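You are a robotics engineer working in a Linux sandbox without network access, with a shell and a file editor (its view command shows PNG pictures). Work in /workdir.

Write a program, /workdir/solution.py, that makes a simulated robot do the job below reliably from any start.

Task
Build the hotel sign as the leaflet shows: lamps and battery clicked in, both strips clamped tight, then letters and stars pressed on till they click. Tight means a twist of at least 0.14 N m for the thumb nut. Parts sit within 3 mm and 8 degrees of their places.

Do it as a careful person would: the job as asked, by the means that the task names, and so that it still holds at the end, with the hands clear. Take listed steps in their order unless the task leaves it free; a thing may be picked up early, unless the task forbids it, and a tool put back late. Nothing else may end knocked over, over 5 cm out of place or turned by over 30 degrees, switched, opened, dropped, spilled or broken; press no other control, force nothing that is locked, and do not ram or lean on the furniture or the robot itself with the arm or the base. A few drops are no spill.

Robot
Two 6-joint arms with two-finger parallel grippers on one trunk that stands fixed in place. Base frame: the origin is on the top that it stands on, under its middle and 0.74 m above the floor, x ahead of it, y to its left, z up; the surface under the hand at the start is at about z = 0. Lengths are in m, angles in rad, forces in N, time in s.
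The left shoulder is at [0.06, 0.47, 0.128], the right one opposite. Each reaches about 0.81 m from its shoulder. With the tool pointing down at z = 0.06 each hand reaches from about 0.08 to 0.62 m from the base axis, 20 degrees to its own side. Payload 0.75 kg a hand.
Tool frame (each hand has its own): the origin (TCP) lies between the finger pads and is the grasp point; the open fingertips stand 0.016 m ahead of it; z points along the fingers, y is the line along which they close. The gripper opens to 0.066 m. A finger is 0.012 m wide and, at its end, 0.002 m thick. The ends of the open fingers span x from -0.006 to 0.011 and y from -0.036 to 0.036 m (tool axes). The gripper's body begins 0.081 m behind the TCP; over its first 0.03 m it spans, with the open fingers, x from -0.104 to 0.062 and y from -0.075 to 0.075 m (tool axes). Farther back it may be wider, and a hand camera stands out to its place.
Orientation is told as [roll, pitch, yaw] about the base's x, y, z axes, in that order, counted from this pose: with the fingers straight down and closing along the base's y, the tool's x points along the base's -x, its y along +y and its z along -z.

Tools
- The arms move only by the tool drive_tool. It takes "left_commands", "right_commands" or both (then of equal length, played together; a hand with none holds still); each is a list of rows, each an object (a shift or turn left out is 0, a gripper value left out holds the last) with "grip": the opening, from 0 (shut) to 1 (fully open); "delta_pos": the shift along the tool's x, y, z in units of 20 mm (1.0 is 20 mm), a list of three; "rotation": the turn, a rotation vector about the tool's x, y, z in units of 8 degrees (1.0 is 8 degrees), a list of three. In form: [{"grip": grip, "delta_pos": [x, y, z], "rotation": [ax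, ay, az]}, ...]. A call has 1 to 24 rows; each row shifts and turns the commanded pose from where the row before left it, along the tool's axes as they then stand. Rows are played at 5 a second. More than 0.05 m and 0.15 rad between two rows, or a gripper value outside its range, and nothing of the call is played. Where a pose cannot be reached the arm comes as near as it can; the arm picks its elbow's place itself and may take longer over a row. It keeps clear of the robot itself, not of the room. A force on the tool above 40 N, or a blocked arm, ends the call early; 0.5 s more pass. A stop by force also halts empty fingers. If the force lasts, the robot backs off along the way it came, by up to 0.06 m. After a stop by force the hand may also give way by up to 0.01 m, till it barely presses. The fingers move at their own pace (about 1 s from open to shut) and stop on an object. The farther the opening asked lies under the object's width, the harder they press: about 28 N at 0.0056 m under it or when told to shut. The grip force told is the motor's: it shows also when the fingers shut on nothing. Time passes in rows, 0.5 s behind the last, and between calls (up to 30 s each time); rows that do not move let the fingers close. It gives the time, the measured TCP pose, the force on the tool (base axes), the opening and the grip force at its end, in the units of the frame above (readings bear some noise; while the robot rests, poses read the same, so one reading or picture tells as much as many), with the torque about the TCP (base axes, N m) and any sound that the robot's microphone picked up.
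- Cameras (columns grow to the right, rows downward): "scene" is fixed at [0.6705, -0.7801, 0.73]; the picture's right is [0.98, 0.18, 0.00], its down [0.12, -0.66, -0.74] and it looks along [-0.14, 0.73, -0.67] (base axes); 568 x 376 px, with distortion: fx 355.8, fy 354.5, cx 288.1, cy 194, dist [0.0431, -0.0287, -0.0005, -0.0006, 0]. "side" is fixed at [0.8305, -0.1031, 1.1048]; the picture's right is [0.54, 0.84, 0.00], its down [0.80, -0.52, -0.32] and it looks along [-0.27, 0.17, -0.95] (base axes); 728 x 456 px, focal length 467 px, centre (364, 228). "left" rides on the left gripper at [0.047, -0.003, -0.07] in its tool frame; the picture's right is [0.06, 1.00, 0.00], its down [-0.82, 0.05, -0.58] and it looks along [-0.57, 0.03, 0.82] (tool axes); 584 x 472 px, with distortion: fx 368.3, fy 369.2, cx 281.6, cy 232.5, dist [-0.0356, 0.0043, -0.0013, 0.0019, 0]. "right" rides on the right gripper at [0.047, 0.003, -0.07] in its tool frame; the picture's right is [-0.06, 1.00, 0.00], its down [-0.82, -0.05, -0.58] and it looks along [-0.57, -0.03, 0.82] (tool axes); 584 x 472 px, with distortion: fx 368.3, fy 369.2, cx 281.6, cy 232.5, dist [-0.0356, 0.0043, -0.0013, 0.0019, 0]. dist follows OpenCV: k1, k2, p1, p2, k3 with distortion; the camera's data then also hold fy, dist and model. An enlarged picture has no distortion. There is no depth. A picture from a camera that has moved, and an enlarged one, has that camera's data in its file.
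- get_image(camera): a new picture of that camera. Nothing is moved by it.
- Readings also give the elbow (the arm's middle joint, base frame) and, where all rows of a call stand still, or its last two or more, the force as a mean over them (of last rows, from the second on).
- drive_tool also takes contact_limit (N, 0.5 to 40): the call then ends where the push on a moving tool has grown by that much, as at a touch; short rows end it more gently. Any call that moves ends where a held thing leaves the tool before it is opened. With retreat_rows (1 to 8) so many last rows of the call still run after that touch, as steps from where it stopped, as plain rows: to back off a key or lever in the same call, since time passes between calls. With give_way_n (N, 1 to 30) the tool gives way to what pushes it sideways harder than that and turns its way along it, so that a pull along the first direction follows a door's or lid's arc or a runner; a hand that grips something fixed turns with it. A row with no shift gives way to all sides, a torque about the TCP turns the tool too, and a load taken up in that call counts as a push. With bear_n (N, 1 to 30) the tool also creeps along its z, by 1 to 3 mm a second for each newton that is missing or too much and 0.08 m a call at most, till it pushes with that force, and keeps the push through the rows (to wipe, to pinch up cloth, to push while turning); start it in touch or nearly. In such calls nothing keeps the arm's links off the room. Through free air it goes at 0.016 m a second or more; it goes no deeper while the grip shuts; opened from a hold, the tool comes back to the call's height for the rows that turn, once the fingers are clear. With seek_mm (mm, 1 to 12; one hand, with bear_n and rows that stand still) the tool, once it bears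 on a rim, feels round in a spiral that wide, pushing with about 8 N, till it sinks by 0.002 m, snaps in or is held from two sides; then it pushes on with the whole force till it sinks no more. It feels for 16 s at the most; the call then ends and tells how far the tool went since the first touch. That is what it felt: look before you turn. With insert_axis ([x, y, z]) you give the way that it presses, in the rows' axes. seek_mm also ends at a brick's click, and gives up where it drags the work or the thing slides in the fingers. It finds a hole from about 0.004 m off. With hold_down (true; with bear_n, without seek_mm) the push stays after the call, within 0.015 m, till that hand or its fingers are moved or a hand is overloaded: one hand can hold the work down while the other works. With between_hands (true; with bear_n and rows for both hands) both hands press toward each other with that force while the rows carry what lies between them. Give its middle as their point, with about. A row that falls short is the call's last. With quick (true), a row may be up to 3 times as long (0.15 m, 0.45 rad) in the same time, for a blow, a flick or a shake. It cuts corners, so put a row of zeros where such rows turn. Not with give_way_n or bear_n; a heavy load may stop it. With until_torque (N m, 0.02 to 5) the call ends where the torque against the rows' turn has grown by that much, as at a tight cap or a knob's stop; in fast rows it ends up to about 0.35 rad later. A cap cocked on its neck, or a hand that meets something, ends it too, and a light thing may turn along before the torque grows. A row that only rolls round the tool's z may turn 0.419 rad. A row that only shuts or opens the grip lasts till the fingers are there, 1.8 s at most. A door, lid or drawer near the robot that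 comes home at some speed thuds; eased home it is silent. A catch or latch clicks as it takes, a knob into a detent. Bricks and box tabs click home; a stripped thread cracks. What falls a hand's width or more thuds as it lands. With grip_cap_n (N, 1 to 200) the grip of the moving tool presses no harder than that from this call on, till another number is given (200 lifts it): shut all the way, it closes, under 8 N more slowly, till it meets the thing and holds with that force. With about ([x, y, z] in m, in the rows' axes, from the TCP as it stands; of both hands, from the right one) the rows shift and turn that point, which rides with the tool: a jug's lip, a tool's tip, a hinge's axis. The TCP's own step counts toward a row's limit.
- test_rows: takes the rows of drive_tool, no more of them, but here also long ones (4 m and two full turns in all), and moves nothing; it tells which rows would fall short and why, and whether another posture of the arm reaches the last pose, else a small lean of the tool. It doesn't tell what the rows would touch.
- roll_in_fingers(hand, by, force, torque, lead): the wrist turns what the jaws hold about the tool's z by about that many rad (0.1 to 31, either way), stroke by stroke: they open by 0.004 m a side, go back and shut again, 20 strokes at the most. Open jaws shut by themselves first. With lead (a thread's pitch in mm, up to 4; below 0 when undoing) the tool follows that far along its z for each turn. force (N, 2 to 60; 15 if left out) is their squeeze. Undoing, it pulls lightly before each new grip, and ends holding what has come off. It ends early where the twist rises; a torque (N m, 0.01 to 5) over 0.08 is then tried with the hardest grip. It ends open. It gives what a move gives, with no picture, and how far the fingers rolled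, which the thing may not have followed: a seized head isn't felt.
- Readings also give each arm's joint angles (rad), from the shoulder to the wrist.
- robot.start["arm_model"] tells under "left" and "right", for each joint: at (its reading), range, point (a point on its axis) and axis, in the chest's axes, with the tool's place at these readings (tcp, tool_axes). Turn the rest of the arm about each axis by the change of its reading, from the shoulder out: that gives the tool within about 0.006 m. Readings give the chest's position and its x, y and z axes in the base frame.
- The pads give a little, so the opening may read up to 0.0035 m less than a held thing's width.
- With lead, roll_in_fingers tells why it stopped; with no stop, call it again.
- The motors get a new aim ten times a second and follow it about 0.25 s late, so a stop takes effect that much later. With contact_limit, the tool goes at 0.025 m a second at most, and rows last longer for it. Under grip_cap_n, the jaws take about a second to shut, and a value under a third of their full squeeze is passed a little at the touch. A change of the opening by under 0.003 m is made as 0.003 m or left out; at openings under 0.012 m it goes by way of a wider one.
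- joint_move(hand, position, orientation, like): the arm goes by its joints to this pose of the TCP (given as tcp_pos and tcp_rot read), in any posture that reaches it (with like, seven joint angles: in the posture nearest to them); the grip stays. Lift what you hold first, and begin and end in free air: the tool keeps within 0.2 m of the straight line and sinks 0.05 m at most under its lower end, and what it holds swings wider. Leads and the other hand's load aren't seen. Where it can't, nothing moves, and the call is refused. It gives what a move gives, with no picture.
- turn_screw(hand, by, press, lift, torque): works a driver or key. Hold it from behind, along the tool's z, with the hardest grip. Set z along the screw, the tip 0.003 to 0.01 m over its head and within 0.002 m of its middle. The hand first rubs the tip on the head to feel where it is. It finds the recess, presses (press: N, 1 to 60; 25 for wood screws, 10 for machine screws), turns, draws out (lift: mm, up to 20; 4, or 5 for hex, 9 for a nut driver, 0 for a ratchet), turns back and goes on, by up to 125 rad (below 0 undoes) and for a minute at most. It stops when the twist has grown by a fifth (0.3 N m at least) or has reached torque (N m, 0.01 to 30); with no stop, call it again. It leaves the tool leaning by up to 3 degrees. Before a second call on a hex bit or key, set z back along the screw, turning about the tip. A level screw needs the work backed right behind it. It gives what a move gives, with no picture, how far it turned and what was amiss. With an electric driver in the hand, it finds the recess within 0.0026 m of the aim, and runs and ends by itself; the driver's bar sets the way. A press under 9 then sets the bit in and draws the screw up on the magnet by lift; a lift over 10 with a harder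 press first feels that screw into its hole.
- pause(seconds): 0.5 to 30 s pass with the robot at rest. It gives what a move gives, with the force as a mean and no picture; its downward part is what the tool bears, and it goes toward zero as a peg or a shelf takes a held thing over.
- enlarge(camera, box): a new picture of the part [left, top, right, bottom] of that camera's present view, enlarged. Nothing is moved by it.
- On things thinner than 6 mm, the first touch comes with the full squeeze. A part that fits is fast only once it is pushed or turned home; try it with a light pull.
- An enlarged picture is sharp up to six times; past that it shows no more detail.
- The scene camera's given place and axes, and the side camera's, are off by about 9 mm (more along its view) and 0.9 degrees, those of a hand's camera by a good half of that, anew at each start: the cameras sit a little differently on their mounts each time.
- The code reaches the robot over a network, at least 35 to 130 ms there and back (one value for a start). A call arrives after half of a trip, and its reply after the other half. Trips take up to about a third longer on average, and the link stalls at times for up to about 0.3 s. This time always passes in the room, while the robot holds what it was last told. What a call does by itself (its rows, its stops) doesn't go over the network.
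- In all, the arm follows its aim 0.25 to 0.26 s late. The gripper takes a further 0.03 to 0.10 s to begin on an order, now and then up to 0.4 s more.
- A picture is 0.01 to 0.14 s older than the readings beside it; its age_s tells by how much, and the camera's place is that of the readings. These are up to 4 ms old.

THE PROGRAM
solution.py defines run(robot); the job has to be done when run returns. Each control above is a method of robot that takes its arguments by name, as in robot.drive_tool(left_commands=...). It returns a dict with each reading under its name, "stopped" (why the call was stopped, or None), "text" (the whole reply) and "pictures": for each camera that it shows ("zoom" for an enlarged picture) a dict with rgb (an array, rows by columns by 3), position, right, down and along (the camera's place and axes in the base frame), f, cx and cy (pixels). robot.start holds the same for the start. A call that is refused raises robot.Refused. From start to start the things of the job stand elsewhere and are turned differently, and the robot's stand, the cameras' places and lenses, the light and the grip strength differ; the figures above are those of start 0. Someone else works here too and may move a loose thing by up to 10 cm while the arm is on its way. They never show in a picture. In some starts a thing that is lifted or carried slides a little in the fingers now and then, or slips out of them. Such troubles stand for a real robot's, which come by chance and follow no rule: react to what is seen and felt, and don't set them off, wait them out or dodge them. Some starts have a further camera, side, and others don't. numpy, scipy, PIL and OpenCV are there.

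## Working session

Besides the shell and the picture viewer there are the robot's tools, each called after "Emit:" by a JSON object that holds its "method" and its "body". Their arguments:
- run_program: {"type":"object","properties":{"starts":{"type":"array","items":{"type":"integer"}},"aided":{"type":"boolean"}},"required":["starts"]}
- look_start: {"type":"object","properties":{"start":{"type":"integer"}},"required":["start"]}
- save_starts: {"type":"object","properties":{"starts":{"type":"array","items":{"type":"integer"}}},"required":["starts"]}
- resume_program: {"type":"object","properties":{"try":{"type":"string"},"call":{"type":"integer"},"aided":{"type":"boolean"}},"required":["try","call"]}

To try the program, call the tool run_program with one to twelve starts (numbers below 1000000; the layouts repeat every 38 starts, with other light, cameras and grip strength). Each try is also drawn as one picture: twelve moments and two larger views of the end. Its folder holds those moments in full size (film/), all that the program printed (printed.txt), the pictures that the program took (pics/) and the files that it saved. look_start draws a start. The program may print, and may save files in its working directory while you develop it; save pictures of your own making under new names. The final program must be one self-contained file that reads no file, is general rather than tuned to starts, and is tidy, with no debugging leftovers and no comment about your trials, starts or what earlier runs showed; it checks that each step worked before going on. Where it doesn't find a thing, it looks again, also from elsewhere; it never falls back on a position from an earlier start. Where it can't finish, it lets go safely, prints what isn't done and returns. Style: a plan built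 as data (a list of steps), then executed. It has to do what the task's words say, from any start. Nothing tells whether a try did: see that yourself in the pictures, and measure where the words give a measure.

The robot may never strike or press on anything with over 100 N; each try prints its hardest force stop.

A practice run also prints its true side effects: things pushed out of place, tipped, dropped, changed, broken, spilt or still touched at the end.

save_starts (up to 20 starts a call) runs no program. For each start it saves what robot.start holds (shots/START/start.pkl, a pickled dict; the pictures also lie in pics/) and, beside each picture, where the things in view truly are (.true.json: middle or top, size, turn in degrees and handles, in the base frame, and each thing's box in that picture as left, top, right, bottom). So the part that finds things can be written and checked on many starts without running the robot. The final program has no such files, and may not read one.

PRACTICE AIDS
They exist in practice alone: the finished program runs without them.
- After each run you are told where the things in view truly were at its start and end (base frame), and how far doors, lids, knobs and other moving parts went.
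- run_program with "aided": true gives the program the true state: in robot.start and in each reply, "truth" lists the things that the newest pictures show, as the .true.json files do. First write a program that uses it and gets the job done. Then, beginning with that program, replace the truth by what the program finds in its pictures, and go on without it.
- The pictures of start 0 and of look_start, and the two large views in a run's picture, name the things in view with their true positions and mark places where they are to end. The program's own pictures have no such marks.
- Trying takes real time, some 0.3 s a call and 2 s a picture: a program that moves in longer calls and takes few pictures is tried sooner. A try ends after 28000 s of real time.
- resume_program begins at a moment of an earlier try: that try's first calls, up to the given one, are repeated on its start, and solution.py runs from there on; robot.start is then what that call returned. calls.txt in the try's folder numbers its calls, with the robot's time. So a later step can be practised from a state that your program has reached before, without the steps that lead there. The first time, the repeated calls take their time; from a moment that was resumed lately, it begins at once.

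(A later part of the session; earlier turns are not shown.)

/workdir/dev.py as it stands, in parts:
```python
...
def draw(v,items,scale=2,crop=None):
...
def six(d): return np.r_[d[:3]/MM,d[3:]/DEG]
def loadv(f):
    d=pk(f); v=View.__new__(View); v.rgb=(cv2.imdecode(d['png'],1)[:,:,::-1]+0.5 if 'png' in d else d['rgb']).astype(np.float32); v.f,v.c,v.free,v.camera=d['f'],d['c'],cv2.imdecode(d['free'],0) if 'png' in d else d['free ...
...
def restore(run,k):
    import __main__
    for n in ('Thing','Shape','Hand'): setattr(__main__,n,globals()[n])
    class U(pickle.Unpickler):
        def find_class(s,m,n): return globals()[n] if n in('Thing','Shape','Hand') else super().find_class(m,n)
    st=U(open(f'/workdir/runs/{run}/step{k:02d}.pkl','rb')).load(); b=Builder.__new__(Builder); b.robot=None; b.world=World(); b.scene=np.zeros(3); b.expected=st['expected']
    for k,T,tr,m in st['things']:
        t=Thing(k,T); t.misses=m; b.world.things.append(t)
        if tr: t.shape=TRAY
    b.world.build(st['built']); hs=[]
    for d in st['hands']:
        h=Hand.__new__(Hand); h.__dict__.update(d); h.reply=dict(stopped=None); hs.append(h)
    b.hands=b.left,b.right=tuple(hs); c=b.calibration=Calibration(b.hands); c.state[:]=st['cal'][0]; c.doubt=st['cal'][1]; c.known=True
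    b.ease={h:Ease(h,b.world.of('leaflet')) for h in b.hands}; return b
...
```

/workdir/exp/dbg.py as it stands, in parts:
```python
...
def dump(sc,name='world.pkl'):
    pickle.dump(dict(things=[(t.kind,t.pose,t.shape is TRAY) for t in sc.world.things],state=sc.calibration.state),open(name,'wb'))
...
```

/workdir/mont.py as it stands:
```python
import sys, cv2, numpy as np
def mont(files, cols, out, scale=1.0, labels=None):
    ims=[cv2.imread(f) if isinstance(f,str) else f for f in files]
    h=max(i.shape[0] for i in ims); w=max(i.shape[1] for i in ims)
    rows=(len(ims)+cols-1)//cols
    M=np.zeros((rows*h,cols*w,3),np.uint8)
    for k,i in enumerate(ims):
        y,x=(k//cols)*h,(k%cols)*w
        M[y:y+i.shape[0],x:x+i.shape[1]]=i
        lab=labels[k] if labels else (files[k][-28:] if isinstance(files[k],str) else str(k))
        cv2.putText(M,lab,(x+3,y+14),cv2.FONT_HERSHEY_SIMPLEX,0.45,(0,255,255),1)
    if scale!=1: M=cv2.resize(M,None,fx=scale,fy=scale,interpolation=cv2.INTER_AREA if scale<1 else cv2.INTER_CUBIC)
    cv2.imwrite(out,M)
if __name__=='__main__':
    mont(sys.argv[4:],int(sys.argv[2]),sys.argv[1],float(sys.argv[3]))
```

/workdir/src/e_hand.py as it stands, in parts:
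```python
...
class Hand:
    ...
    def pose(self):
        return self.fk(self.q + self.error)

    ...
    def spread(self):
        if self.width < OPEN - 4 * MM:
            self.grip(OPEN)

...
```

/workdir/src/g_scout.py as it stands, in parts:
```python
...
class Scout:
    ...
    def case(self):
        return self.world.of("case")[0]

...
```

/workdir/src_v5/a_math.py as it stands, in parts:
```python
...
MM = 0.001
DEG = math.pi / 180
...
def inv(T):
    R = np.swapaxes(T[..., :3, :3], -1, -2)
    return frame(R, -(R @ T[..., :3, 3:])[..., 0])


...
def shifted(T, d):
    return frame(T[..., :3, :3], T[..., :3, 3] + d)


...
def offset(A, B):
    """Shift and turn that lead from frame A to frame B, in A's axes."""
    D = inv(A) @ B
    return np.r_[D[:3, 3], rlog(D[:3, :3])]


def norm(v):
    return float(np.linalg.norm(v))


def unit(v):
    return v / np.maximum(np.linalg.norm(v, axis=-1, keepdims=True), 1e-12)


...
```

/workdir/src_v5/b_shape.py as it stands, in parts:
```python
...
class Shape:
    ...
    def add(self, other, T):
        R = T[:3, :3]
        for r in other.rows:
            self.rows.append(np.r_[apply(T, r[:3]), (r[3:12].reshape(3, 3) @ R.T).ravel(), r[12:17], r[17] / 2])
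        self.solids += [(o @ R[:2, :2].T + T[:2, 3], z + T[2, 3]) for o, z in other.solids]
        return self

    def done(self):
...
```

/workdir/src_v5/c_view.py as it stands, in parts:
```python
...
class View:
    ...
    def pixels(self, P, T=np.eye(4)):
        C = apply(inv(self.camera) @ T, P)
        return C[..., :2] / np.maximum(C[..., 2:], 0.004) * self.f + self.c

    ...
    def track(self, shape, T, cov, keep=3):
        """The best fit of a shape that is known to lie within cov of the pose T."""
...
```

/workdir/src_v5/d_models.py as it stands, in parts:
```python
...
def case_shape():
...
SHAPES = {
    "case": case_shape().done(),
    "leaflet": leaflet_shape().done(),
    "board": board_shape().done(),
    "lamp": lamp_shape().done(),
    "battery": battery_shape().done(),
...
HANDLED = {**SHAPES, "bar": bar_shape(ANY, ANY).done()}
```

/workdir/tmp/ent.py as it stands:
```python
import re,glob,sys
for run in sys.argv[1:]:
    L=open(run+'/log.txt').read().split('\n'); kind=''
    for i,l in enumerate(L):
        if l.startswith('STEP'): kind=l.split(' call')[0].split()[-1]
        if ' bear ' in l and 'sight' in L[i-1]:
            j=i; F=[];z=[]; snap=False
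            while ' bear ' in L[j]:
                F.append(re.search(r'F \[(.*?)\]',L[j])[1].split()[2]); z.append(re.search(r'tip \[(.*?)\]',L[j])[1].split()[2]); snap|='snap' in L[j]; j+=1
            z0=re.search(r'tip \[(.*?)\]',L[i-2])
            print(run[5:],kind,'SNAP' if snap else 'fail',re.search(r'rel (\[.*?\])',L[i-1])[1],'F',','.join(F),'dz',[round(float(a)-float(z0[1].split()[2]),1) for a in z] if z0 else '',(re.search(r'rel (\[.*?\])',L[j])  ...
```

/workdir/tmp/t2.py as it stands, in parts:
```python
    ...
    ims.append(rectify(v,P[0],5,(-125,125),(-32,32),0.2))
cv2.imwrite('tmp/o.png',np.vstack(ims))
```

View /workdir/runs/024_start27/film.png

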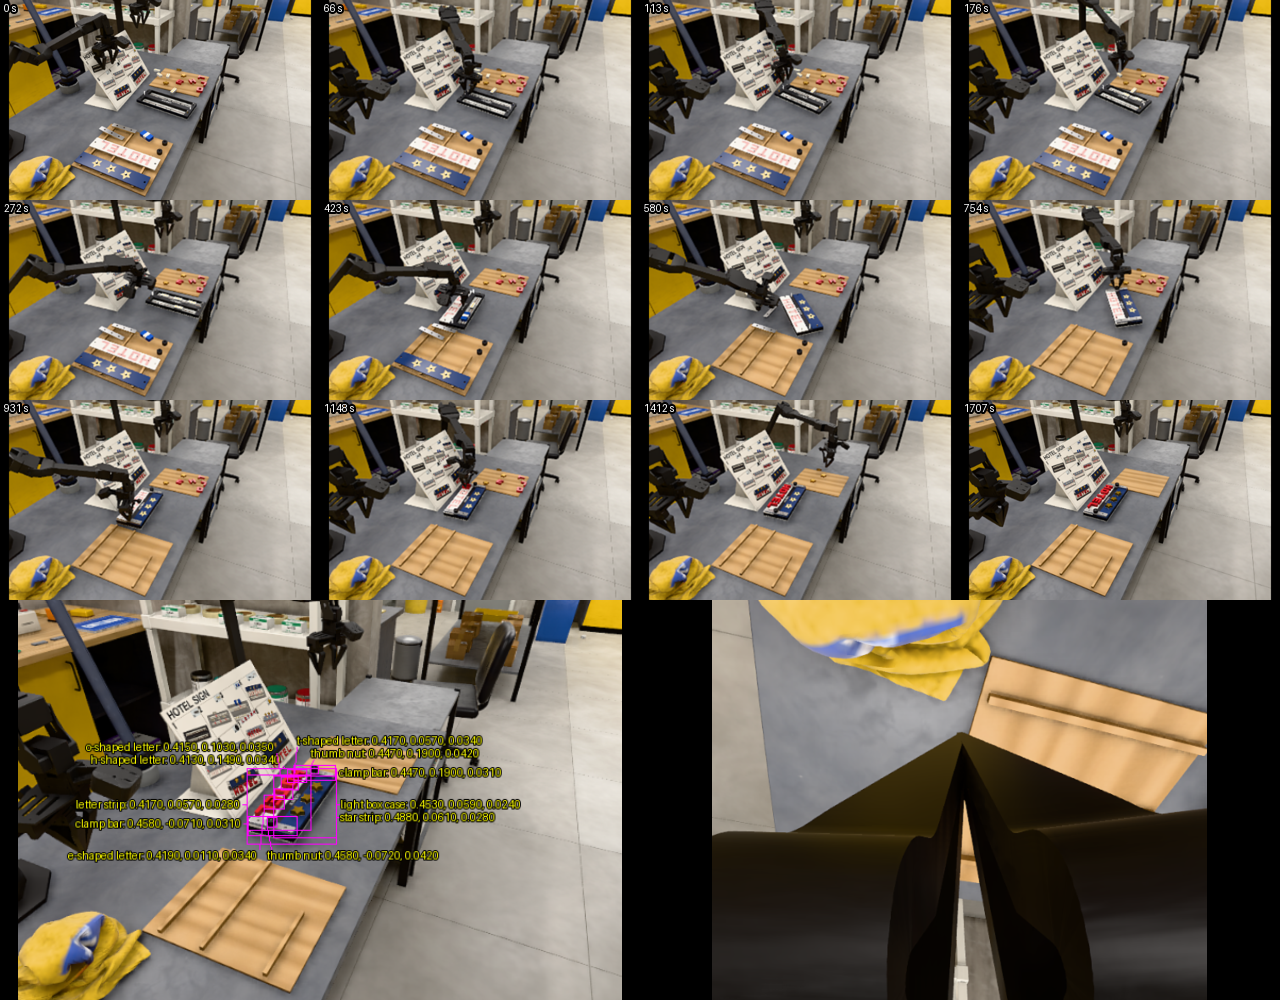

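```bash
cd /workdir; python3 tmp/ent.py runs/024_*|cut -c1-200; grep -n "STEP\|TROUBLE\|WEAK" runs/024_start5/log.txt | cut -c1-120
```

```text
024_start27 lamp SNAP [-0.  -0.4  5.2 -0.6 -0.6 -0.1] F 9.5,13.8,3.9 dz [-0.1, -4.6, -4.5] 
024_start27 lamp SNAP [ 0.  -0.1  5.1  0.5  0.9  0.1] F 10.5,14.4,20.2,3.9 dz [-1.0, -2.0, -6.3, -6.1] 
024_start27 lamp SNAP [ 0.   0.   5.4  0.3  0.9 -0.3] F 9.9,14.6,23.,1.5 dz [-0.9, -2.5, -5.2, -5.1] 
024_start27 H fail [ 0.5  0.2  4.7  0.3 -0.3  0.2] F 8.5,16.5,23.7,1.3 dz [0.3, 0.3, 0.3, -4.8] [ 0.2 -0.3 -0.3  0.5  1.   0.1]
024_start27 O SNAP [ 0.4  0.4  4.9  2.3 -1.6 -0.4] F 3.7,15.8,29.4,31.9,36.7,6.7 dz [-1.7, -3.2, -3.9, -3.8, -5.3, -3.6] 
024_start27 E SNAP [-0.2 -0.1  2.2  1.  -0.6 -0.1] F 9.5,19.6,23.6,26.9,8.7 dz [-2.2, -2.5, -2.4, -2.9, -3.5] 
024_start27 L SNAP [ 0.1  0.4  3.4  1.5 -0.5  0.5] F 7.1,24.3,1.6 dz [-5.6, -6.6, -7.0] 
024_start27 star SNAP [-0.2 -0.3  5.7  0.3  1.2  0.2] F 4.3,22.3,28.1,2.6 dz [-3.8, -4.2, -5.5, -5.7] 
024_start27 star fail [ 0.9 -0.6  4.8 -1.1 -0.8  0. ] F 9.7,19.2,26.4,33.6,35.8,1.9 dz [-2.7, -3.6, -7.5, -8.3, -8.1, -8.4] 
024_start5 lamp SNAP [-0.6 -0.1  6.1 -0.3 -0.2 -0.3] F 11.3,12.7,4.7 dz [0.1, -3.2, -3.8] 
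024_start5 lamp fail [-1.   0.4  7.8 -0.1 -0.3 -0.3] F 12.4,17.2,25.5,6.3 dz [0.0, -0.1, -0.3, -0.8] [-0.9  0.5  7.8 -0.2 -0.4 -0.4]
024_start5 lamp SNAP [ 0.3 -1.1  5.7 -1.6 -0.4 -0.1] F 9.9,15.2,3.6 dz [-2.8, -7.3, -7.8] 
024_start5 lamp fail [ 1.2  0.2  8.2  0.4  0.5 -0.2] F 9.8,19.9,22.6,7.1 dz [-0.2, 0.6, 0.6, 0.7] [ 1.2  0.2  8.3  0.5  0.7 -0.1]
024_start5 lamp fail [ 1.1 -0.4  8.4  0.7  0.5 -0.1] F 10.5,17.1,25.3,8.9 dz [0.2, -0.1, -0.8, 0.5] [ 0.3 -0.4  8.4  0.8  0.5  0. ]
024_start5 lamp fail [ 1.3 -0.4  8.2  0.4  0.5 -0. ] F 12.7,14.3,26.5,2.2 dz [1.1, 0.7, 0.7, 0.3] [ 1.  -0.4  8.1  0.4  0.7  0.1]
024_start5 lamp fail [ 1.3 -0.1  8.2 -0.1  0.5 -0.1] F 12.1,16.5,24.4,7.4 dz [-0.1, -0.2, -0.9, -0.1] [ 1.1 -0.1  8.2 -0.1  0.3  0.1]
024_start5 lamp fail [ 1.4 -0.2  8.4  0.5  0.4 -0.2] F 14.8,18.7,22.6,9.6 dz [0.8, 1.5, 1.0, 1.4] [ 2.4 -0.3  8.2  0.4  0.6 -0.2]
024_start5 lamp fail [ 0.3 -0.3  8.5  0.6  0.5  0. ] F 11.7,18.3,26.4,4.6 dz [-1.9, -2.1, -2.4, -2.0] [ 1.  -0.3  8.3  0.6  0.7  0.1]
024_start5 lamp fail [-1.  -0.4  8.5 -0.1 -0.5  0.1] F 17.1,17.8,24.8,6.9 dz [-1.0, 0.1, -0.2, -0.3] [-1.2 -0.4  8.5 -0.2 -0.6  0.2]
024_start5 lamp fail [-0.4  0.   8.5 -0.2 -0.4  0.1] F 12.8,18.6,30.7,29.1,4.5 dz [-0.3, -1.0, -1.5, -0.8, -0.4] [-0.4  0.1  8.5 -0.4 -0.7  0.1]
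024_start5 lamp fail [-1.2  0.5  8.3 -0.1 -0.5  0.1] F 12.4,22.2,25.2,28.6,39.5,4.7 dz [-0.9, -0.1, -0.9, -1.6, -0.4, -0.2] [-1.1  0.3  8.4 -0.3 -0.7  0.2]
1:STEP 0 look round call 0 t 0.0 cpu 1 MB 114
39:STEP 1 set the case within reach call 38 t 46.7 cpu 23 MB 211
140:STEP 2 click in a lamp call 151 t 170.2 cpu 39 MB 240
166:STEP 3 click in a lamp call 173 t 196.6 cpu 40 MB 240
195:  WEAK PRESS
273:!!! TROUBLE in enter the lamp doesn't go on v089
346:STEP 4 click in a lamp call 339 t 345.2 cpu 57 MB 240
387:  WEAK PRESS
408:STEP 5 click in a lamp call 394 t 408.0 cpu 59 MB 240
474:  WEAK PRESS
512:!!! TROUBLE in enter the lamp doesn't go on v169
644:  WEAK PRESS
652:!!! TROUBLE in enter the lamp doesn't go on v226
671:!!! TROUBLE in see_thing the lamp isn't where it was v230
817:!!! TROUBLE in enter the lamp doesn't go on v296
865:  WEAK PRESS
922:  WEAK PRESS
964:!!! TROUBLE in enter the lamp doesn't go on v355
```

```bash
cd /workdir && sed -n 408,480p runs/024_start5/log.txt | cut -c1-190
```

```text
STEP 5 click in a lamp call 394 t 408.0 cpu 59 MB 240
  route lamp [311 191   1  -1   3] ('left', 'lean', -28, 'open', 33, 'tip', [2, 0, 7], 'elbow 1.97')
     r jump #395 t 411.6 tip [ 371.9 -448.2  221.4] dq [ -513  -883   677  -193   757 -2955] lag [ -2 -31   4  -5   1  -4] F [8.7 1.3 2.2] Mz -0.02 w 0.0 23.0  
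     l jump #396 t 413.6 tip [293.8 188.1  92.4] dq [-1059   128   381   571  -621 -1660] lag [ -6  -3   9  11 -12  -9] F [ 0.3 -1.9  3.8] Mz 0.13 w 57.2 0.0  
     l grip #397 t 414.6 tip [292.2 187.6  89.3] dq [ -5   2  10   6 -12  -9] lag [-1 -5 -1  5  0  0] F [ 1.  -1.9  3.4] Mz 0.12 w 65.9 0.1  
  thing 0.99 [310.2 190.7  -0.   -0.8   0.5] change [-1.3 -0.4 -1.3 -2.4  0.1 -0.1] v124
     l glide #399 t 415.7 tip [311.3 190.   35.5] dq [  70  113   68   76 -205  -75] lag [ 2  0  4  8 -5 -6] F [ 0.5 -2.5  4.4] Mz 0.12 w 65.9 0.0  
  thing 0.95 [310.  190.5   1.4  -0.7   0.5] change [-0.2 -0.2  1.4 -0.5  0.4  0. ] v125
     l grip #401 t 417.0 tip [312.1 190.5  33.7] dq [ 3  5  0  1 -3  0] lag [-1 -5  4  7 -2 -6] F [-0.6 -0.6  2.7] Mz -0.06 w 33.1 0.0  
     l glide #402 t 418.0 tip [311.5 190.    7.9] dq [  0  61  28  65 -73 -91] lag [ 5 -4  5 -2 -8  6] F [ 0.9 -1.4  3.7] Mz 0.13 w 33.1 0.1  
     l grip #403 t 419.1 tip [311.8 189.1   6.8] dq [  2   2   2   3 -11   0] lag [ 3 -6  3 -5  3  6] F [-0.6 -2.3  6.7] Mz 0.15 w 17.3 29.5  
     l glide #404 t 420.5 tip [294.7 189.8  76.5] dq [ -49 -183  -49 -141  203  150] lag [ -2 -35 -14  -8   8  11] F [ 0.5  1.6 -6.2] Mz -0.11 w 17.3 29.5  
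  load 0.71 K [ 8.2 -0.1 19.6] v126
  onward 1.5 ([560, 42, 7, -39, 0], 'SEAT', 'lean', -28, 'elbow 0.72') tip [1.8 0.1 5.6] firm [0.]
     l jump #406 t 422.8 tip [542.9  54.9  91. ] dq [  394   721 -1168  -557   109  1411] lag [  2  -9 -14  -3  -1   2] F [-11.4   8.5  -3. ] Mz 0.02 w 17.3 29.8  
  sight 0.68 rel [-22.8  -0.9  77.9  -0.1   0.6   0.6] K [ 9.3 -0.2 20.2] case 0.82 [560.7  -3.5   0.  -39.4   0.2] v127
     l glide #408 t 424.5 tip [560.3  41.   35.5] dq [  2 148 -87  -3 -57  12] lag [  4 -16   2  -4 -18   7] F [-11.3   9.1  -0.4] Mz 0.01 w 17.3 30.2  
  sight 0.63 rel [-0.5 -0.6 22.  -0.2  0.9  0.1] K [ 9.3 -0.2 20.2] case 0.77 [560.2  -3.4   0.  -39.2   0.2] v128
     l glide #410 t 425.6 tip [561.8  41.1  29.3] dq [  0   0  26   7 -39   0] lag [  4 -41  16  -1 -18   4] F [ 7.1 -6.   1. ] Mz 0.04 w 17.3 30.4  
  sight 0.70 rel [-0.   0.6 15.2  0.2  0.5  0.1] K [ 9.5 -0.2 20. ] case 0.75 [560.2  -3.7   0.1 -39.3   0.1] v129
     l inch #412 t 426.9 tip [560.1  40.6  22.5] dq [  0   2  18  -9 -22   8] lag [  0 -24   4   3  -8  -1] F [ 4.9 -3.2  0.2] Mz 0.02 w 17.3 30.4  
  sight 0.64 rel [-0.9 -0.7 10.3  0.1  0.5 -0.3] K [ 9.5 -0.2 19.8] case 0.74 [560.1  -4.   -0.2 -39.2   0.1] v130
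     l inch #414 t 428.1 tip [560.7  41.2  23.4] dq [  0   0   0   5   0 -10] lag [  0 -22   4   4  -9  -1] F [-0.7  0.2  0.8] Mz -0.01 w 17.3 30.1  
  sight 0.68 rel [-1.1  0.2 10.1  0.2  0.6  0.2] K [ 9.6 -0.3 19.7] case 0.74 [560.1  -4.1  -0.  -39.2   0.1] v131
     l inch #416 t 429.4 tip [560.4  41.5  22.9] dq [0 0 1 0 0 5] lag [  0 -22   3  -3 -11   2] F [ 0.5 -1.  -0.1] Mz 0.0 w 17.3 30.1  
  sight 0.67 rel [-1.3  0.   9.9  0.3  0.6 -0.1] K [ 9.6 -0.3 19.7] case 0.74 [560.1  -3.8  -0.  -39.2   0.1] v132
     l inch #418 t 430.7 tip [560.3  41.1  21.6] dq [ 0  0  6 -2 -9  0] lag [  0 -22  -3  -1  -4  -6] F [ 7.3 -6.8  2.8] Mz 0.02 w 17.3 29.8  
  sight 0.64 rel [-2.8 -0.4  8.4  0.3  0.7  0.1] K [ 9.7 -0.3 19.6] case 0.75 [561.1  -4.6  -0.  -39.4   0.2] v133
     l inch #420 t 432.0 tip [561.3  40.3  23.8] dq [ 0  0 -6  0  0  0] lag [  0 -22 -12   6 -11   3] F [-8.4  7.2 -1.6] Mz 0.02 w 17.3 29.5  
  sight 0.69 rel [-1.6 -0.4 10.7  0.1  0.1  0.1] K [ 9.7 -0.3 19.6] case 0.73 [561.3  -4.8  -0.  -39.5   0.1] v134
     l inch #422 t 433.2 tip [564.8  38.4  21.4] dq [  0   0  18   6 -45   0] lag [  0 -22  12   1 -11  -5] F [ 8.6 -5.8  6.9] Mz 0.0 w 17.3 30.0  
  sight 0.68 rel [ 2.5  0.2  8.4  0.2 -0.4  0. ] K [ 9.8 -0.3 19.5] case 0.74 [561.2  -4.7  -0.  -39.5   0.1] v135
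     l inch #424 t 434.4 tip [561.8  40.3  25. ] dq [  0  -2 -16  -4  42   0] lag [  0 -20 -13  -2   0   4] F [-10.    8.7  -1.5] Mz -0.03 w 17.3 29.9  
  sight 0.66 rel [-1.4 -0.3 11.   0.1  1.1  0.1] K [ 9.8 -0.3 19.5] case 0.73 [561.2  -4.6   0.1 -39.5   0. ] v136
     l inch #426 t 435.7 tip [562.4  40.2  25.5] dq [ 0  0 -3  2  0  5] lag [  0 -22 -10   2 -11   0] F [-7.9  6.2 -0.8] Mz 0.04 w 17.3 30.0  
  sight 0.70 rel [-0.4  0.2 11.9  0.1  0.9 -0.2] K [ 9.8 -0.3 19.5] case 0.73 [561.   -4.5   0.1 -39.5   0.1] v137
     l inch #428 t 437.0 tip [564.2  39.   20.9] dq [  0   0  22   3 -41  -1] lag [  0 -22  12  -1 -13  -4] F [ 9.1 -7.1  8.1] Mz -0.03 w 17.3 30.0  
  sight 0.63 rel [ 1.2  0.2  8.2  0.4  0.5 -0.2] K [ 9.9 -0.4 19.4] case 0.73 [561.5  -4.8  -0.1 -39.5   0.1] v138
     l bear #430 t 439.1 tip [564.   39.2  20.7] dq [ 0  0  2  0 -1  0] lag [ 0 15  7 -1  6  0] F [-3.8  3.4  9.8] Mz 0.0 w 17.3 29.8  
     l bear #431 t 440.9 tip [564.6  39.1  21.5] dq [ 0  0 -2  2  0 -2] lag [ 1 41 24 -4 15  2] F [ 1.2 -0.6 19.9] Mz -0.03 w 17.3 29.6  
     l bear #432 t 442.4 tip [564.1  38.5  21.5] dq [ 0  0  0 -5  0  3] lag [ 3 60 24 -1 26  1] F [-2.5  2.1 22.6] Mz 0.0 w 17.3 30.1  
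     l bear #433 t 445.0 tip [563.9  38.7  21.6] dq [-2  0 -1  9  3 -7] lag [  1 -10  -1  -5  -1   5] F [ 6.2 -4.4  7.1] Mz -0.01 w 17.3 29.7  
  sight 0.64 rel [ 1.2  0.2  8.3  0.5  0.7 -0.1] K [ 9.9 -0.4 19.3] case 0.73 [561.1  -4.9   0.  -39.5   0. ] v139
  sight 0.63 rel [ 1.1  0.2  8.3  0.5  0.7 -0.1] K [10.  -0.4 19.3] case 0.73 [561.1  -4.9   0.  -39.5   0. ] v140
     l inch #436 t 446.6 tip [561.4  41.2  23.2] dq [  0   0 -14   0  37  -1] lag [  0 -22 -14  -8  -2   6] F [-8.7  9.4 -1.6] Mz -0.02 w 17.3 30.2  
  sight 0.64 rel [-3.3 -0.5 10.3  0.5  2.1  0. ] K [10.  -0.4 19.3] case 0.74 [562.3  -4.8  -0.1 -39.5   0.1] v141
     l inch #438 t 447.9 tip [563.5  38.9  26. ] dq [ -1   0  -4   3 -11   0] lag [  1 -22 -10   2 -10  -3] F [-4.5  2.  -0.2] Mz -0.02 w 17.3 30.4  
  sight 0.70 rel [ 0.2 -0.1 12.7  0.4  1.   0. ] K [ 9.9 -0.4 19.3] case 0.72 [561.7  -5.1   0.  -39.6   0.2] v142
     l inch #440 t 449.1 tip [564.5  38.2  21.5] dq [  0  -4  30   2 -45  -2] lag [  0 -18   6   2  -9  -3] F [ 8.6 -7.1  8.2] Mz -0.01 w 17.3 30.3  
  sight 0.63 rel [ 1.1 -0.4  8.4  0.7  0.5 -0.1] K [10.  -0.4 19.2] case 0.72 [562.1  -5.1  -0.  -39.6   0.1] v143
     l bear #442 t 451.2 tip [564.6  38.1  21.7] dq [ 0 -3  7  0 -9  0] lag [ 0 18  2 -1 14  0] F [ 1.3 -0.9 10.5] Mz -0.05 w 17.3 29.6  
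     l bear #443 t 453.0 tip [564.2  38.5  21.4] dq [ 0  2 -5  0  9 -2] lag [ 1 43  9 -2 20  2] F [-4.8  4.6 17.1] Mz -0.01 w 17.3 30.0  
     l bear #444 t 454.7 tip [564.1  38.6  20.7] dq [0 1 0 0 0 0] lag [ 3 63 25 -3 29  3] F [ 2.1 -3.1 25.3] Mz -0.01 w 17.3 29.7  
     l bear #445 t 457.3 tip [564.4  38.9  22. ] dq [ 0 -5  7  3 -7 -1] lag [ 0 -7 -4 -3  3  3] F [ 6.9 -5.7  8.9] Mz 0.02 w 17.3 30.3  
  sight 0.63 rel [ 0.3 -0.4  8.4  0.8  0.5  0. ] K [10.  -0.4 19.2] case 0.74 [562.4  -4.8   0.1 -39.6   0.1] v144
  sight 0.61 rel [ 0.3 -0.4  8.5  0.9  0.5  0.1] K [10.  -0.4 19.1] case 0.72 [562.4  -4.8   0.  -39.6   0.1] v145
     l inch #448 t 458.9 tip [563.4  41.4  23.6] dq [  0   0 -13   7  30  -2] lag [  0 -22 -13  -6  -1   5] F [-10.    8.3  -1.6] Mz 0.01 w 17.3 29.9  
  sight 0.68 rel [-1.7  1.1 10.9  1.   1.4  0.1] K [10.  -0.4 19.1] case 0.73 [562.3  -4.7  -0.1 -39.6   0. ] v146
     l inch #450 t 460.1 tip [563.8  38.   26. ] dq [  0   0  -3 -15  -9  10] lag [  0 -22 -10   4  -8  -3] F [-8.2  7.  -1.2] Mz 0.0 w 17.3 29.8  
  sight 0.63 rel [ 1.  -1.6 12.8  0.3  0.8 -0.3] K [10.  -0.4 19.1] case 0.72 [562.1  -4.5   0.  -39.5   0.2] v147
     l inch #452 t 461.4 tip [565.7  39.2  26.9] dq [  0   0  -2  15   0 -12] lag [  0 -22  -8   0   3  -2] F [-4.6  4.9 -1.5] Mz 0.01 w 17.3 30.3  
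  sight 0.71 rel [ 1.1  0.8 13.   0.7  0.7  0.2] K [10.  -0.4 19.1] case 0.72 [562.4  -4.8   0.1 -39.5   0.2] v148
     l inch #454 t 462.8 tip [564.5  39.6  25.8] dq [ 0  0  0 -3  5  7] lag [  0 -22  -8  -5   1   2] F [-2.5  0.9 -0.8] Mz -0.04 w 17.3 30.1  
  sight 0.69 rel [ 0.2  0.4 12.7  0.8  1.  -0.1] K [10.  -0.4 19.1] case 0.72 [562.3  -4.8  -0.  -39.5   0.1] v149
     l inch #456 t 464.1 tip [565.9  38.   21.3] dq [  0   0  23   0 -43  -2] lag [  0 -22  16  -5 -17  -4] F [ 8.8 -7.6  7.8] Mz -0.02 w 17.3 30.3  
  sight 0.63 rel [ 2.2 -0.2  8.3  0.9  0.4 -0.1] K [10.1 -0.4 19.1] case 0.73 [562.6  -4.8  -0.  -39.5   0.1] v150
  WEAK PRESS
     l bear #458 t 466.1 tip [565.8  37.9  20.3] dq [ 0 -1  7  0 -9  0] lag [ 0 16  2 -1 15  0] F [ 0.1 -0.6 11.6] Mz 0.01 w 17.3 30.3  
     l bear #459 t 467.9 tip [565.8  37.9  20.7] dq [ 0  1 -4  0  5  0] lag [-2 40 13 -4 18 -1] F [-4.6  4.5 17.3] Mz -0.04 w 17.3 30.3  
     l bear #460 t 470.1 tip [565.1  37.3  21.3] dq [-2  0 -3  2  5 -1] lag [  2 -10   1  -2  -3   1] F [ 0.7 -0.9  5.8] Mz 0.01 w 17.3 29.4  
  sight 0.64 rel [ 2.  -0.2  8.3  0.9  0.7 -0.1] K [10.1 -0.4 19. ] case 0.73 [561.9  -5.4  -0.  -39.6   0. ] v151
  sight 0.64 rel [ 2.  -0.2  8.3  0.8  0.7 -0.1] K [10.1 -0.4 19. ] case 0.73 [561.9  -5.4   0.  -39.6   0. ] v152
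     l inch #463 t 471.6 tip [562.6  40.   22.2] dq [  0   0 -12   0  37   0] lag [  0 -22 -17  -3   6   4] F [-7.9  7.4 -2.1] Mz -0.02 w 17.3 29.8  
```

```bash
cd /workdir && cat > tmp/show.py <<'E'
from dev import *
import glob
def show(run,specs,out='tmp/o.png',cols=3,r=110,scale=2):
    ims=[]
    for n,kinds in specs:
        f=glob.glob(f'runs/{run}/v{n:03d}_*.pkl')[0]; v,P=loadv(f)
        def shp(k):
            if k!='case': return HANDLED[k]
            s=case_shape()
            for kk,seat in v.built: s.add(SHAPES[kk],seat)
            return s.done()
        c=v.pixels(np.zeros(3),P[0]) if kinds[0]!='case' else v.size/2
        im=draw(v,[(shp(k),T) for k,T in zip(kinds,P)],scale,(c[0],c[1],r)); cv2.putText(im,str(n),(5,20),0,0.7,(0,255,255),2); ims.append(im)
    while len(ims)%cols: ims.append(0*ims[0])
    cv2.imwrite(out,np.vstack([np.hstack(ims[i:i+cols]) for i in range(0,len(ims),cols)]))
if __name__=='__main__':
    run,kinds=sys.argv[1],sys.argv[2].split(','); r=int(sys.argv[3])
    show(run,[(int(n),kinds) for n in sys.argv[4:]],r=r,scale=2 if r<130 else 1,cols=3)
E
PYTHONPATH=$PYTHONPATH:. python3 tmp/show.py 024_start5 lamp,case 110 126 129 139
```

```text
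(no output)
```

View /workdir/tmp/o.png

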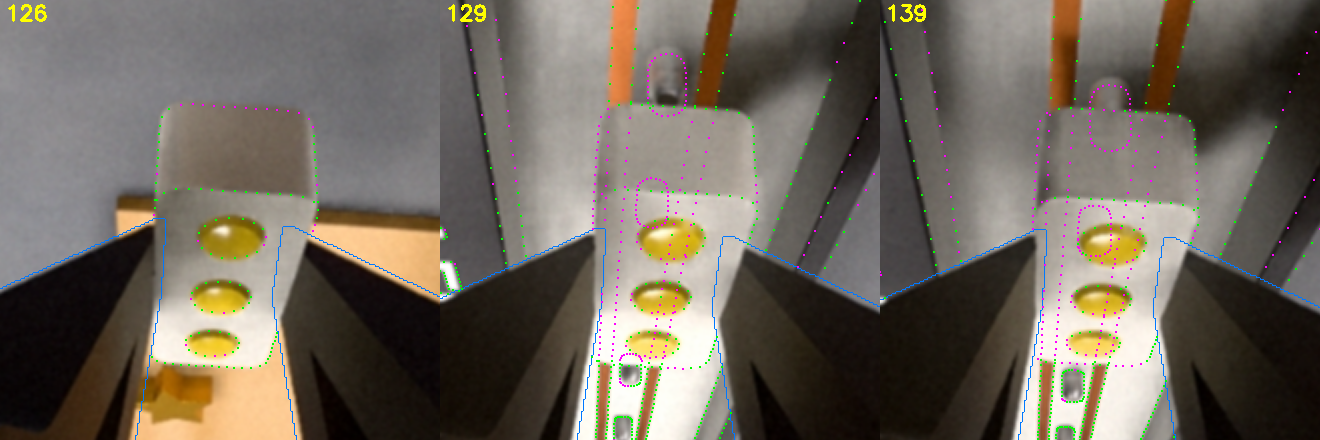

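```bash
cd /workdir && sed -n 1,230p src/c_view.py | sed -n '/def edges/,/^class Plan/p'
```

```text
    def edges(self, shape, T):
        """The edge points of a shape at pose T that show: place, pixel, inward normal,
        expected colour change, weight, and how a change of pose moves each along its normal."""
        M = inv(self.camera) @ T
        index, colour, weight = shape.seen_from(inv(M)[:3, 3])
        C = apply(M, shape.point[index])
        uv = self.pixels(shape.point[index], T)
        keep = (C[:, 2] > 0.02) & self.usable(uv)
        index, colour, weight, C, uv = index[keep], colour[keep], weight[keep], C[keep], uv[keep]
        P = shape.point[index]
        plane = unit(np.cross(C, shape.along[index] @ M[:3, :3].T))
        outward = np.where(shape.printed[index, None], 0, shape.face[index]) + shape.other[index]
        plane *= -np.sign((plane * (outward @ M[:3, :3].T)).sum(1, keepdims=True) + 1e-12)
        normal = unit(plane[:, :2] / self.f)
        slope = normal * self.f
        pull = np.c_[slope, -(slope * C[:, :2]).sum(1) / C[:, 2]] / C[:, 2:] @ M[:3, :3]
        return P, uv, normal, colour, weight, np.c_[pull, np.cross(P, pull)]

    def response(self, uv, normal, colour, reach):
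        """Strength of the expected edge at whole pixels up to reach along each normal."""
        steps = np.arange(-reach - 1, reach + 2)[None, :, None] * normal[:, None] + uv[:, None]
        aside = normal[:, None, ::-1] * [1, -1]
        profile = sum(self.sample(steps + k * aside) for k in (-1.2, 0, 1.2)) / 3
        change = (profile[:, 2:] - profile[:, :-2]) / 2
        signed = (change * colour[:, None]).sum(2)
        strength = np.where(colour.any(1)[:, None], signed, 0.75 * np.linalg.norm(change, axis=2))
        return np.maximum(strength, 0) * self.usable(steps[:, 1:-1])

    def match(self, uv, normal, colour, reach):
        """Distance along each normal to the likeliest edge, and how clear that edge is (0 to 1)."""
        r = self.response(uv, normal, colour, math.ceil(reach) + 1)
        left, mid, right = r[:, :-2], r[:, 1:-1], r[:, 2:]
        where = np.arange(mid.shape[1]) - mid.shape[1] // 2
        where = where + np.clip(0.5 * (right - left) / np.maximum(2 * mid - left - right, 1e-6), -0.5, 0.5)
        merit = (mid >= left) * (mid >= right) * np.sqrt(mid) * np.exp(-0.9 * (where / reach) ** 2)
        best = (np.arange(len(r)), merit.argmax(1))
        return where[best], np.clip((mid[best] - 1.5) / 6, 0, 1) * (merit[best] > 0)

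    def fit(self, shape, T, cov, reaches=(6, 4, 3, 2, 2), mean=None):
        """Refine the pose T of a shape by its edges; mean and cov tell what is known beforehand."""
        mean = T if mean is None else mean
        prior = np.linalg.inv(cov)
        for reach in reaches:
            _, uv, normal, colour, weight, J = self.edges(shape, T)
            if len(uv) < 12:
                return Fit(T, cov)
            gap, clear = self.match(uv, normal, colour, reach)
            away, d = offset(mean, T), np.zeros(6)
            for width in np.geomspace(reach, max(0.3 * reach, 0.6), 4):
                w = weight * clear / (1 + ((gap - J @ d) / width) ** 2) ** 2
                info = J.T @ (J * w[:, None]) + prior
                d = np.linalg.solve(info, J.T @ (w * gap) - prior @ away)
            T = T @ nudge(d)
            found = clear * np.exp(-0.5 * ((gap - J @ d) / 1.0) ** 2)
        whole = shape.seen_from(apply(inv(T), self.camera[:3, 3]))[2].sum()
        edges = weight.sum()
        return Fit(T, np.linalg.inv(info), weight @ found / edges, edges / max(whole, 1), edges)

    def slide(self, shape, T, cov, tries=3000, keep=1):
        """The poses among many drawn from cov whose edges agree best with the picture."""
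        _, uv, normal, colour, weight, J = self.edges(shape, T)
        if len(uv) < 12:
            return [T]
        pick = np.linspace(0, len(uv) - 1, min(len(uv), 400)).astype(int)
        uv, normal, colour, weight, J = uv[pick], normal[pick], colour[pick], weight[pick], J[pick]
        root = np.linalg.cholesky(cov)
        moves = (J @ root).astype(np.float32)
        scale = float(np.median(np.linalg.norm(moves, axis=1)))
        reach = int(np.clip(3.5 * scale, 6, 70))
        table = np.minimum(self.response(uv, normal, colour, reach), 14) * weight[:, None]
        table = np.pad(table, ((0, 0), (1, 1))).astype(np.float32)
        rows, chance = np.arange(len(uv)) * table.shape[1], np.random.default_rng(1)
        pool, size = np.zeros((1, 6), np.float32), 1.2
        while True:
            blur = max(0.8, 0.22 * size * scale)
            soft = cv2.GaussianBlur(table, (2 * int(3 * blur) + 1, 1), blur) * math.sqrt(blur)
            drawn = pool[chance.integers(len(pool), size=tries)] + size * chance.standard_normal((tries, 6), np.float32)
            drawn = np.vstack([pool, drawn])
            cells = np.clip(np.rint(drawn @ moves.T).astype(np.int32) + reach + 1, 0, 2 * reach + 2)
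            score = soft.ravel()[cells + rows].mean(1) - 0.01 * (drawn ** 2).sum(1)
            order, chosen = np.argsort(-score)[:300], []
            for k in order:
                if all(np.abs(moves @ (drawn[k] - c)).max() > 2 * blur + 1 for c in chosen):
                    chosen.append(drawn[k])
                    if len(chosen) == 8:
                        break
            pool, size, tries = np.array(chosen), size * 0.4, 1500
            if blur <= 0.8:
                return [T @ nudge(root @ c) for c in pool[:keep]]

    def track(self, shape, T, cov, keep=3):
        """The best fit of a shape that is known to lie within cov of the pose T."""
        fits = [self.fit(shape, start, cov, (4, 3, 2, 2), T) for start in self.slide(shape, T, cov, keep=keep)]
        fits.append(self.fit(shape, T, cov))
        prior, most = np.linalg.inv(cov), max(1, *(fit.edges for fit in fits))

        def merit(fit):
            away = offset(T, fit.pose)
            return fit.evidence / most - 0.003 * away @ prior @ away

        if shape.high[0] > 0.1:
            best = max(fits, key=merit).pose
            fits += [self.fit(shape, best @ flat(x * MM, 0), cov, (3, 2, 2), T) for x in (-3, 3)]
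        return max(fits, key=merit)


class Plan:
```

```bash
cd /workdir && cat > tmp/t3.py <<'E'
from dev import *
import glob
run=sys.argv[1]; kind=sys.argv[2]
for n in sys.argv[3:]:
    f=glob.glob(f'runs/{run}/v{int(n):03d}_*.pkl')[0]; v,P=loadv(f)
    T=P[0]; out=[]
    ray=unit(T[:3,3]-v.camera[:3,3])
    for d in (-4,0,4):
        fit=v.track(HANDLED[kind],shifted(T,ray*d*MM),spread(5,6),3)
        C=inv(v.camera)@fit.pose
        out.append('%.2f %s'%(fit.support,six(offset(T,fit.pose)).round(1)))
    print(n,'slant %.0f'%(math.acos(-ray[2])/DEG),'dist %.1f'%(norm(C[:3,3])*1000),C[:3,3]*1000,*out,'sd',six(np.sqrt(np.diag(fit.cov))).round(1))
E
PYTHONPATH=$PYTHONPATH:. python3 tmp/t3.py 024_start5 lamp 125 126 127 128 129 130 133 139 144 151
```

```text
125 slant 42 dist 123.9 [  6.09 -44.54 115.41] 0.95 [-0.1 -0.   0.1 -0.   0.1  0. ] 0.95 [-0.1 -0.   0.1 -0.   0.1  0. ] 0.95 [-0.1 -0.   0.  -0.   0.1  0. ] sd [0.3 0.1 0.2 0.5 0.3 0.2]
126 slant 52 dist 104.1 [  4.74 -19.33 102.19] 0.71 [-0.2 -0.   0.1  0.1  0.1 -0.1] 0.71 [-0.1 -0.   0.1  0.   0.  -0. ] 0.71 [ 0.  0. -0.  0. -0.  0.] sd [0.6 0.1 0.3 0.6 0.3 0.2]
127 slant 52 dist 105.4 [  4.97 -20.69 103.26] 0.69 [ 0.3  0.1 -0.2  0.1 -0.1  0.1] 0.69 [ 0.6  0.2 -0.4  0.2 -0.2  0. ] 0.69 [ 1.   0.3 -0.6  0.4 -0.4 -0. ] sd [0.7 0.2 0.4 0.6 0.4 0.2]
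128 slant 52 dist 104.0 [  4.74 -20.58 101.82] 0.63 [-0.3 -0.1  0.2 -0.2  0.2  0.1] 0.63 [-0.2 -0.   0.1 -0.2  0.1  0.1] 0.63 [-0.1 -0.   0.1 -0.1  0.1  0.1] sd [0.4 0.2 0.3 0.7 0.3 0.3]
129 slant 53 dist 103.6 [  4.69 -20.56 101.46] 0.70 [-0.3 -0.1  0.2 -0.1  0.2  0.1] 0.70 [-0.3 -0.1  0.2 -0.   0.2  0. ] 0.70 [-0.2 -0.   0.2 -0.   0.1  0. ] sd [0.4 0.1 0.2 0.6 0.3 0.3]
130 slant 53 dist 103.5 [  4.67 -20.56 101.37] 0.64 [-0.2 -0.1  0.2 -0.2  0.1  0. ] 0.64 [-0.2 -0.1  0.1 -0.2  0.1  0. ] 0.64 [-0.2 -0.1  0.1 -0.2  0.1  0. ] sd [0.4 0.1 0.2 0.6 0.3 0.3]
133 slant 53 dist 103.5 [  4.63 -20.57 101.28] 0.64 [-0.1 -0.   0.1 -0.1  0.1 -0. ] 0.64 [-0.1 -0.   0.1 -0.1  0.1 -0. ] 0.64 [-0.  -0.   0.  -0.1  0.  -0. ] sd [0.4 0.1 0.2 0.6 0.3 0.3]
139 slant 54 dist 103.1 [  4.6  -20.61 100.92] 0.64 [-0.1 -0.   0.1 -0.1  0.1  0. ] 0.64 [-0.1 -0.   0.  -0.1  0.   0. ] 0.64 [-0. -0.  0. -0.  0.  0.] sd [0.4 0.1 0.2 0.6 0.3 0.3]
144 slant 55 dist 103.0 [  4.59 -20.58 100.85] 0.63 [-0.1 -0.   0.   0.   0.   0. ] 0.63 [-0.   0.  -0.   0.1  0.   0. ] 0.63 [ 0.   0.  -0.   0.1 -0.   0. ] sd [0.4 0.2 0.2 0.6 0.3 0.3]
151 slant 56 dist 102.8 [  4.55 -20.6  100.62] 0.64 [-0.2 -0.1  0.1 -0.2  0.1 -0. ] 0.64 [-0.1 -0.   0.  -0.3  0.  -0.1] 0.64 [ 0.  -0.  -0.  -0.3  0.  -0.1] sd [0.5 0.2 0.3 0.6 0.3 0.3]
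```

```bash
cd /workdir && cat > tmp/bias.py <<'E'
from dev import *
import glob
rows=[]
for run in sys.argv[1:]:
    fs=sorted(glob.glob(f'runs/{run}/v*_sight.pkl')+glob.glob(f'runs/{run}/v*_case.pkl'))
    last=None
    for f in fs:
        v,P=loadv(f); case=P[-1]
        if last is not None and norm(offset(last,v.camera)[:3])<0.01: continue
        last=v.camera
        if not v.built: continue
        covered=[s[1,3] for k,s in v.built if 'strip' in k]
        for k,seat in v.built:
            if 'strip' in k: continue
            if k in('lamp','battery') and covered: continue
            T=case@seat; ray=T[:3,3]-v.camera[:3,3]; d=norm(ray); ray=ray/d
            if d>0.17: continue
            fit=v.track(HANDLED[k],T,spread(3,2),2)
            if fit.share<0.7 or fit.support<0.55: continue
            e=fit.pose[:3,3]-T[:3,3]; al=e@ray; loc=T[:3,:3].T@(e-al*ray); r=T[:3,:3].T@ray
            rows.append((k,math.acos(-ray[2])/DEG,abs(r[0])>abs(r[1]),d*1000,al*1000,al/d*100,*(loc*1000),fit.support))
pickle.dump(rows,open('tmp/bias.pkl','wb'))
for k in sorted(set(r[0] for r in rows)):
    for lo,hi in ((0,20),(20,35),(35,45),(45,70)):
      for end in (0,1):
        A=np.array([r[1:] for r in rows if r[0]==k and lo<=r[1]<hi and r[2]==end],float)
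        if len(A)>1: print(k,lo,hi,'end' if end else 'side',len(A),'dist %.0f'%A[:,2].mean(),'along %.1f +-%.1f'%(np.median(A[:,3]),A[:,3].std()),'across',np.median(A[:,5:8],0).round(1),'sup %.2f'%A[:,-1].mean())
E
time PYTHONPATH=$PYTHONPATH:. python3 tmp/bias.py 021_start1 021_start3 021_start5 021_start27 023_start5 023_start27 024_start5 024_start27
```

```text
E 0 20 end 2 dist 124 along 1.4 +-0.0 across [ 0.2  0.2 -0.1] sup 0.66
H 20 35 end 2 dist 128 along 2.8 +-0.6 across [-0.1  0.1  0. ] sup 0.78
H 45 70 end 3 dist 161 along 2.8 +-0.3 across [-0.1  0.1  0.1] sup 0.77
O 35 45 end 4 dist 138 along 0.9 +-0.5 across [-0.5  0.1  0.4] sup 0.78
T 20 35 end 3 dist 134 along 2.4 +-0.3 across [-0.1  0.2  0. ] sup 0.75
bar 0 20 side 4 dist 127 along 0.2 +-0.8 across [-0.1  0.4 -0. ] sup 0.74
lamp 20 35 side 18 dist 144 along 0.2 +-0.7 across [0.1 0.1 0.1] sup 0.69
lamp 20 35 end 8 dist 149 along 0.1 +-0.3 across [-0.1  0.1  0. ] sup 0.84
lamp 35 45 side 7 dist 143 along 0.5 +-0.3 across [-0.  -0.1  0.1] sup 0.68
lamp 35 45 end 17 dist 150 along 0.2 +-0.4 across [-0.1 -0.   0.1] sup 0.81
lamp 45 70 side 3 dist 140 along 0.3 +-1.7 across [0.  0.1 0.1] sup 0.73
lamp 45 70 end 17 dist 151 along -0.6 +-1.9 across [ 0.3  0.2 -0.1] sup 0.71
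real	0m18.128s
user	0m29.228s
sys	0m0.442s
```

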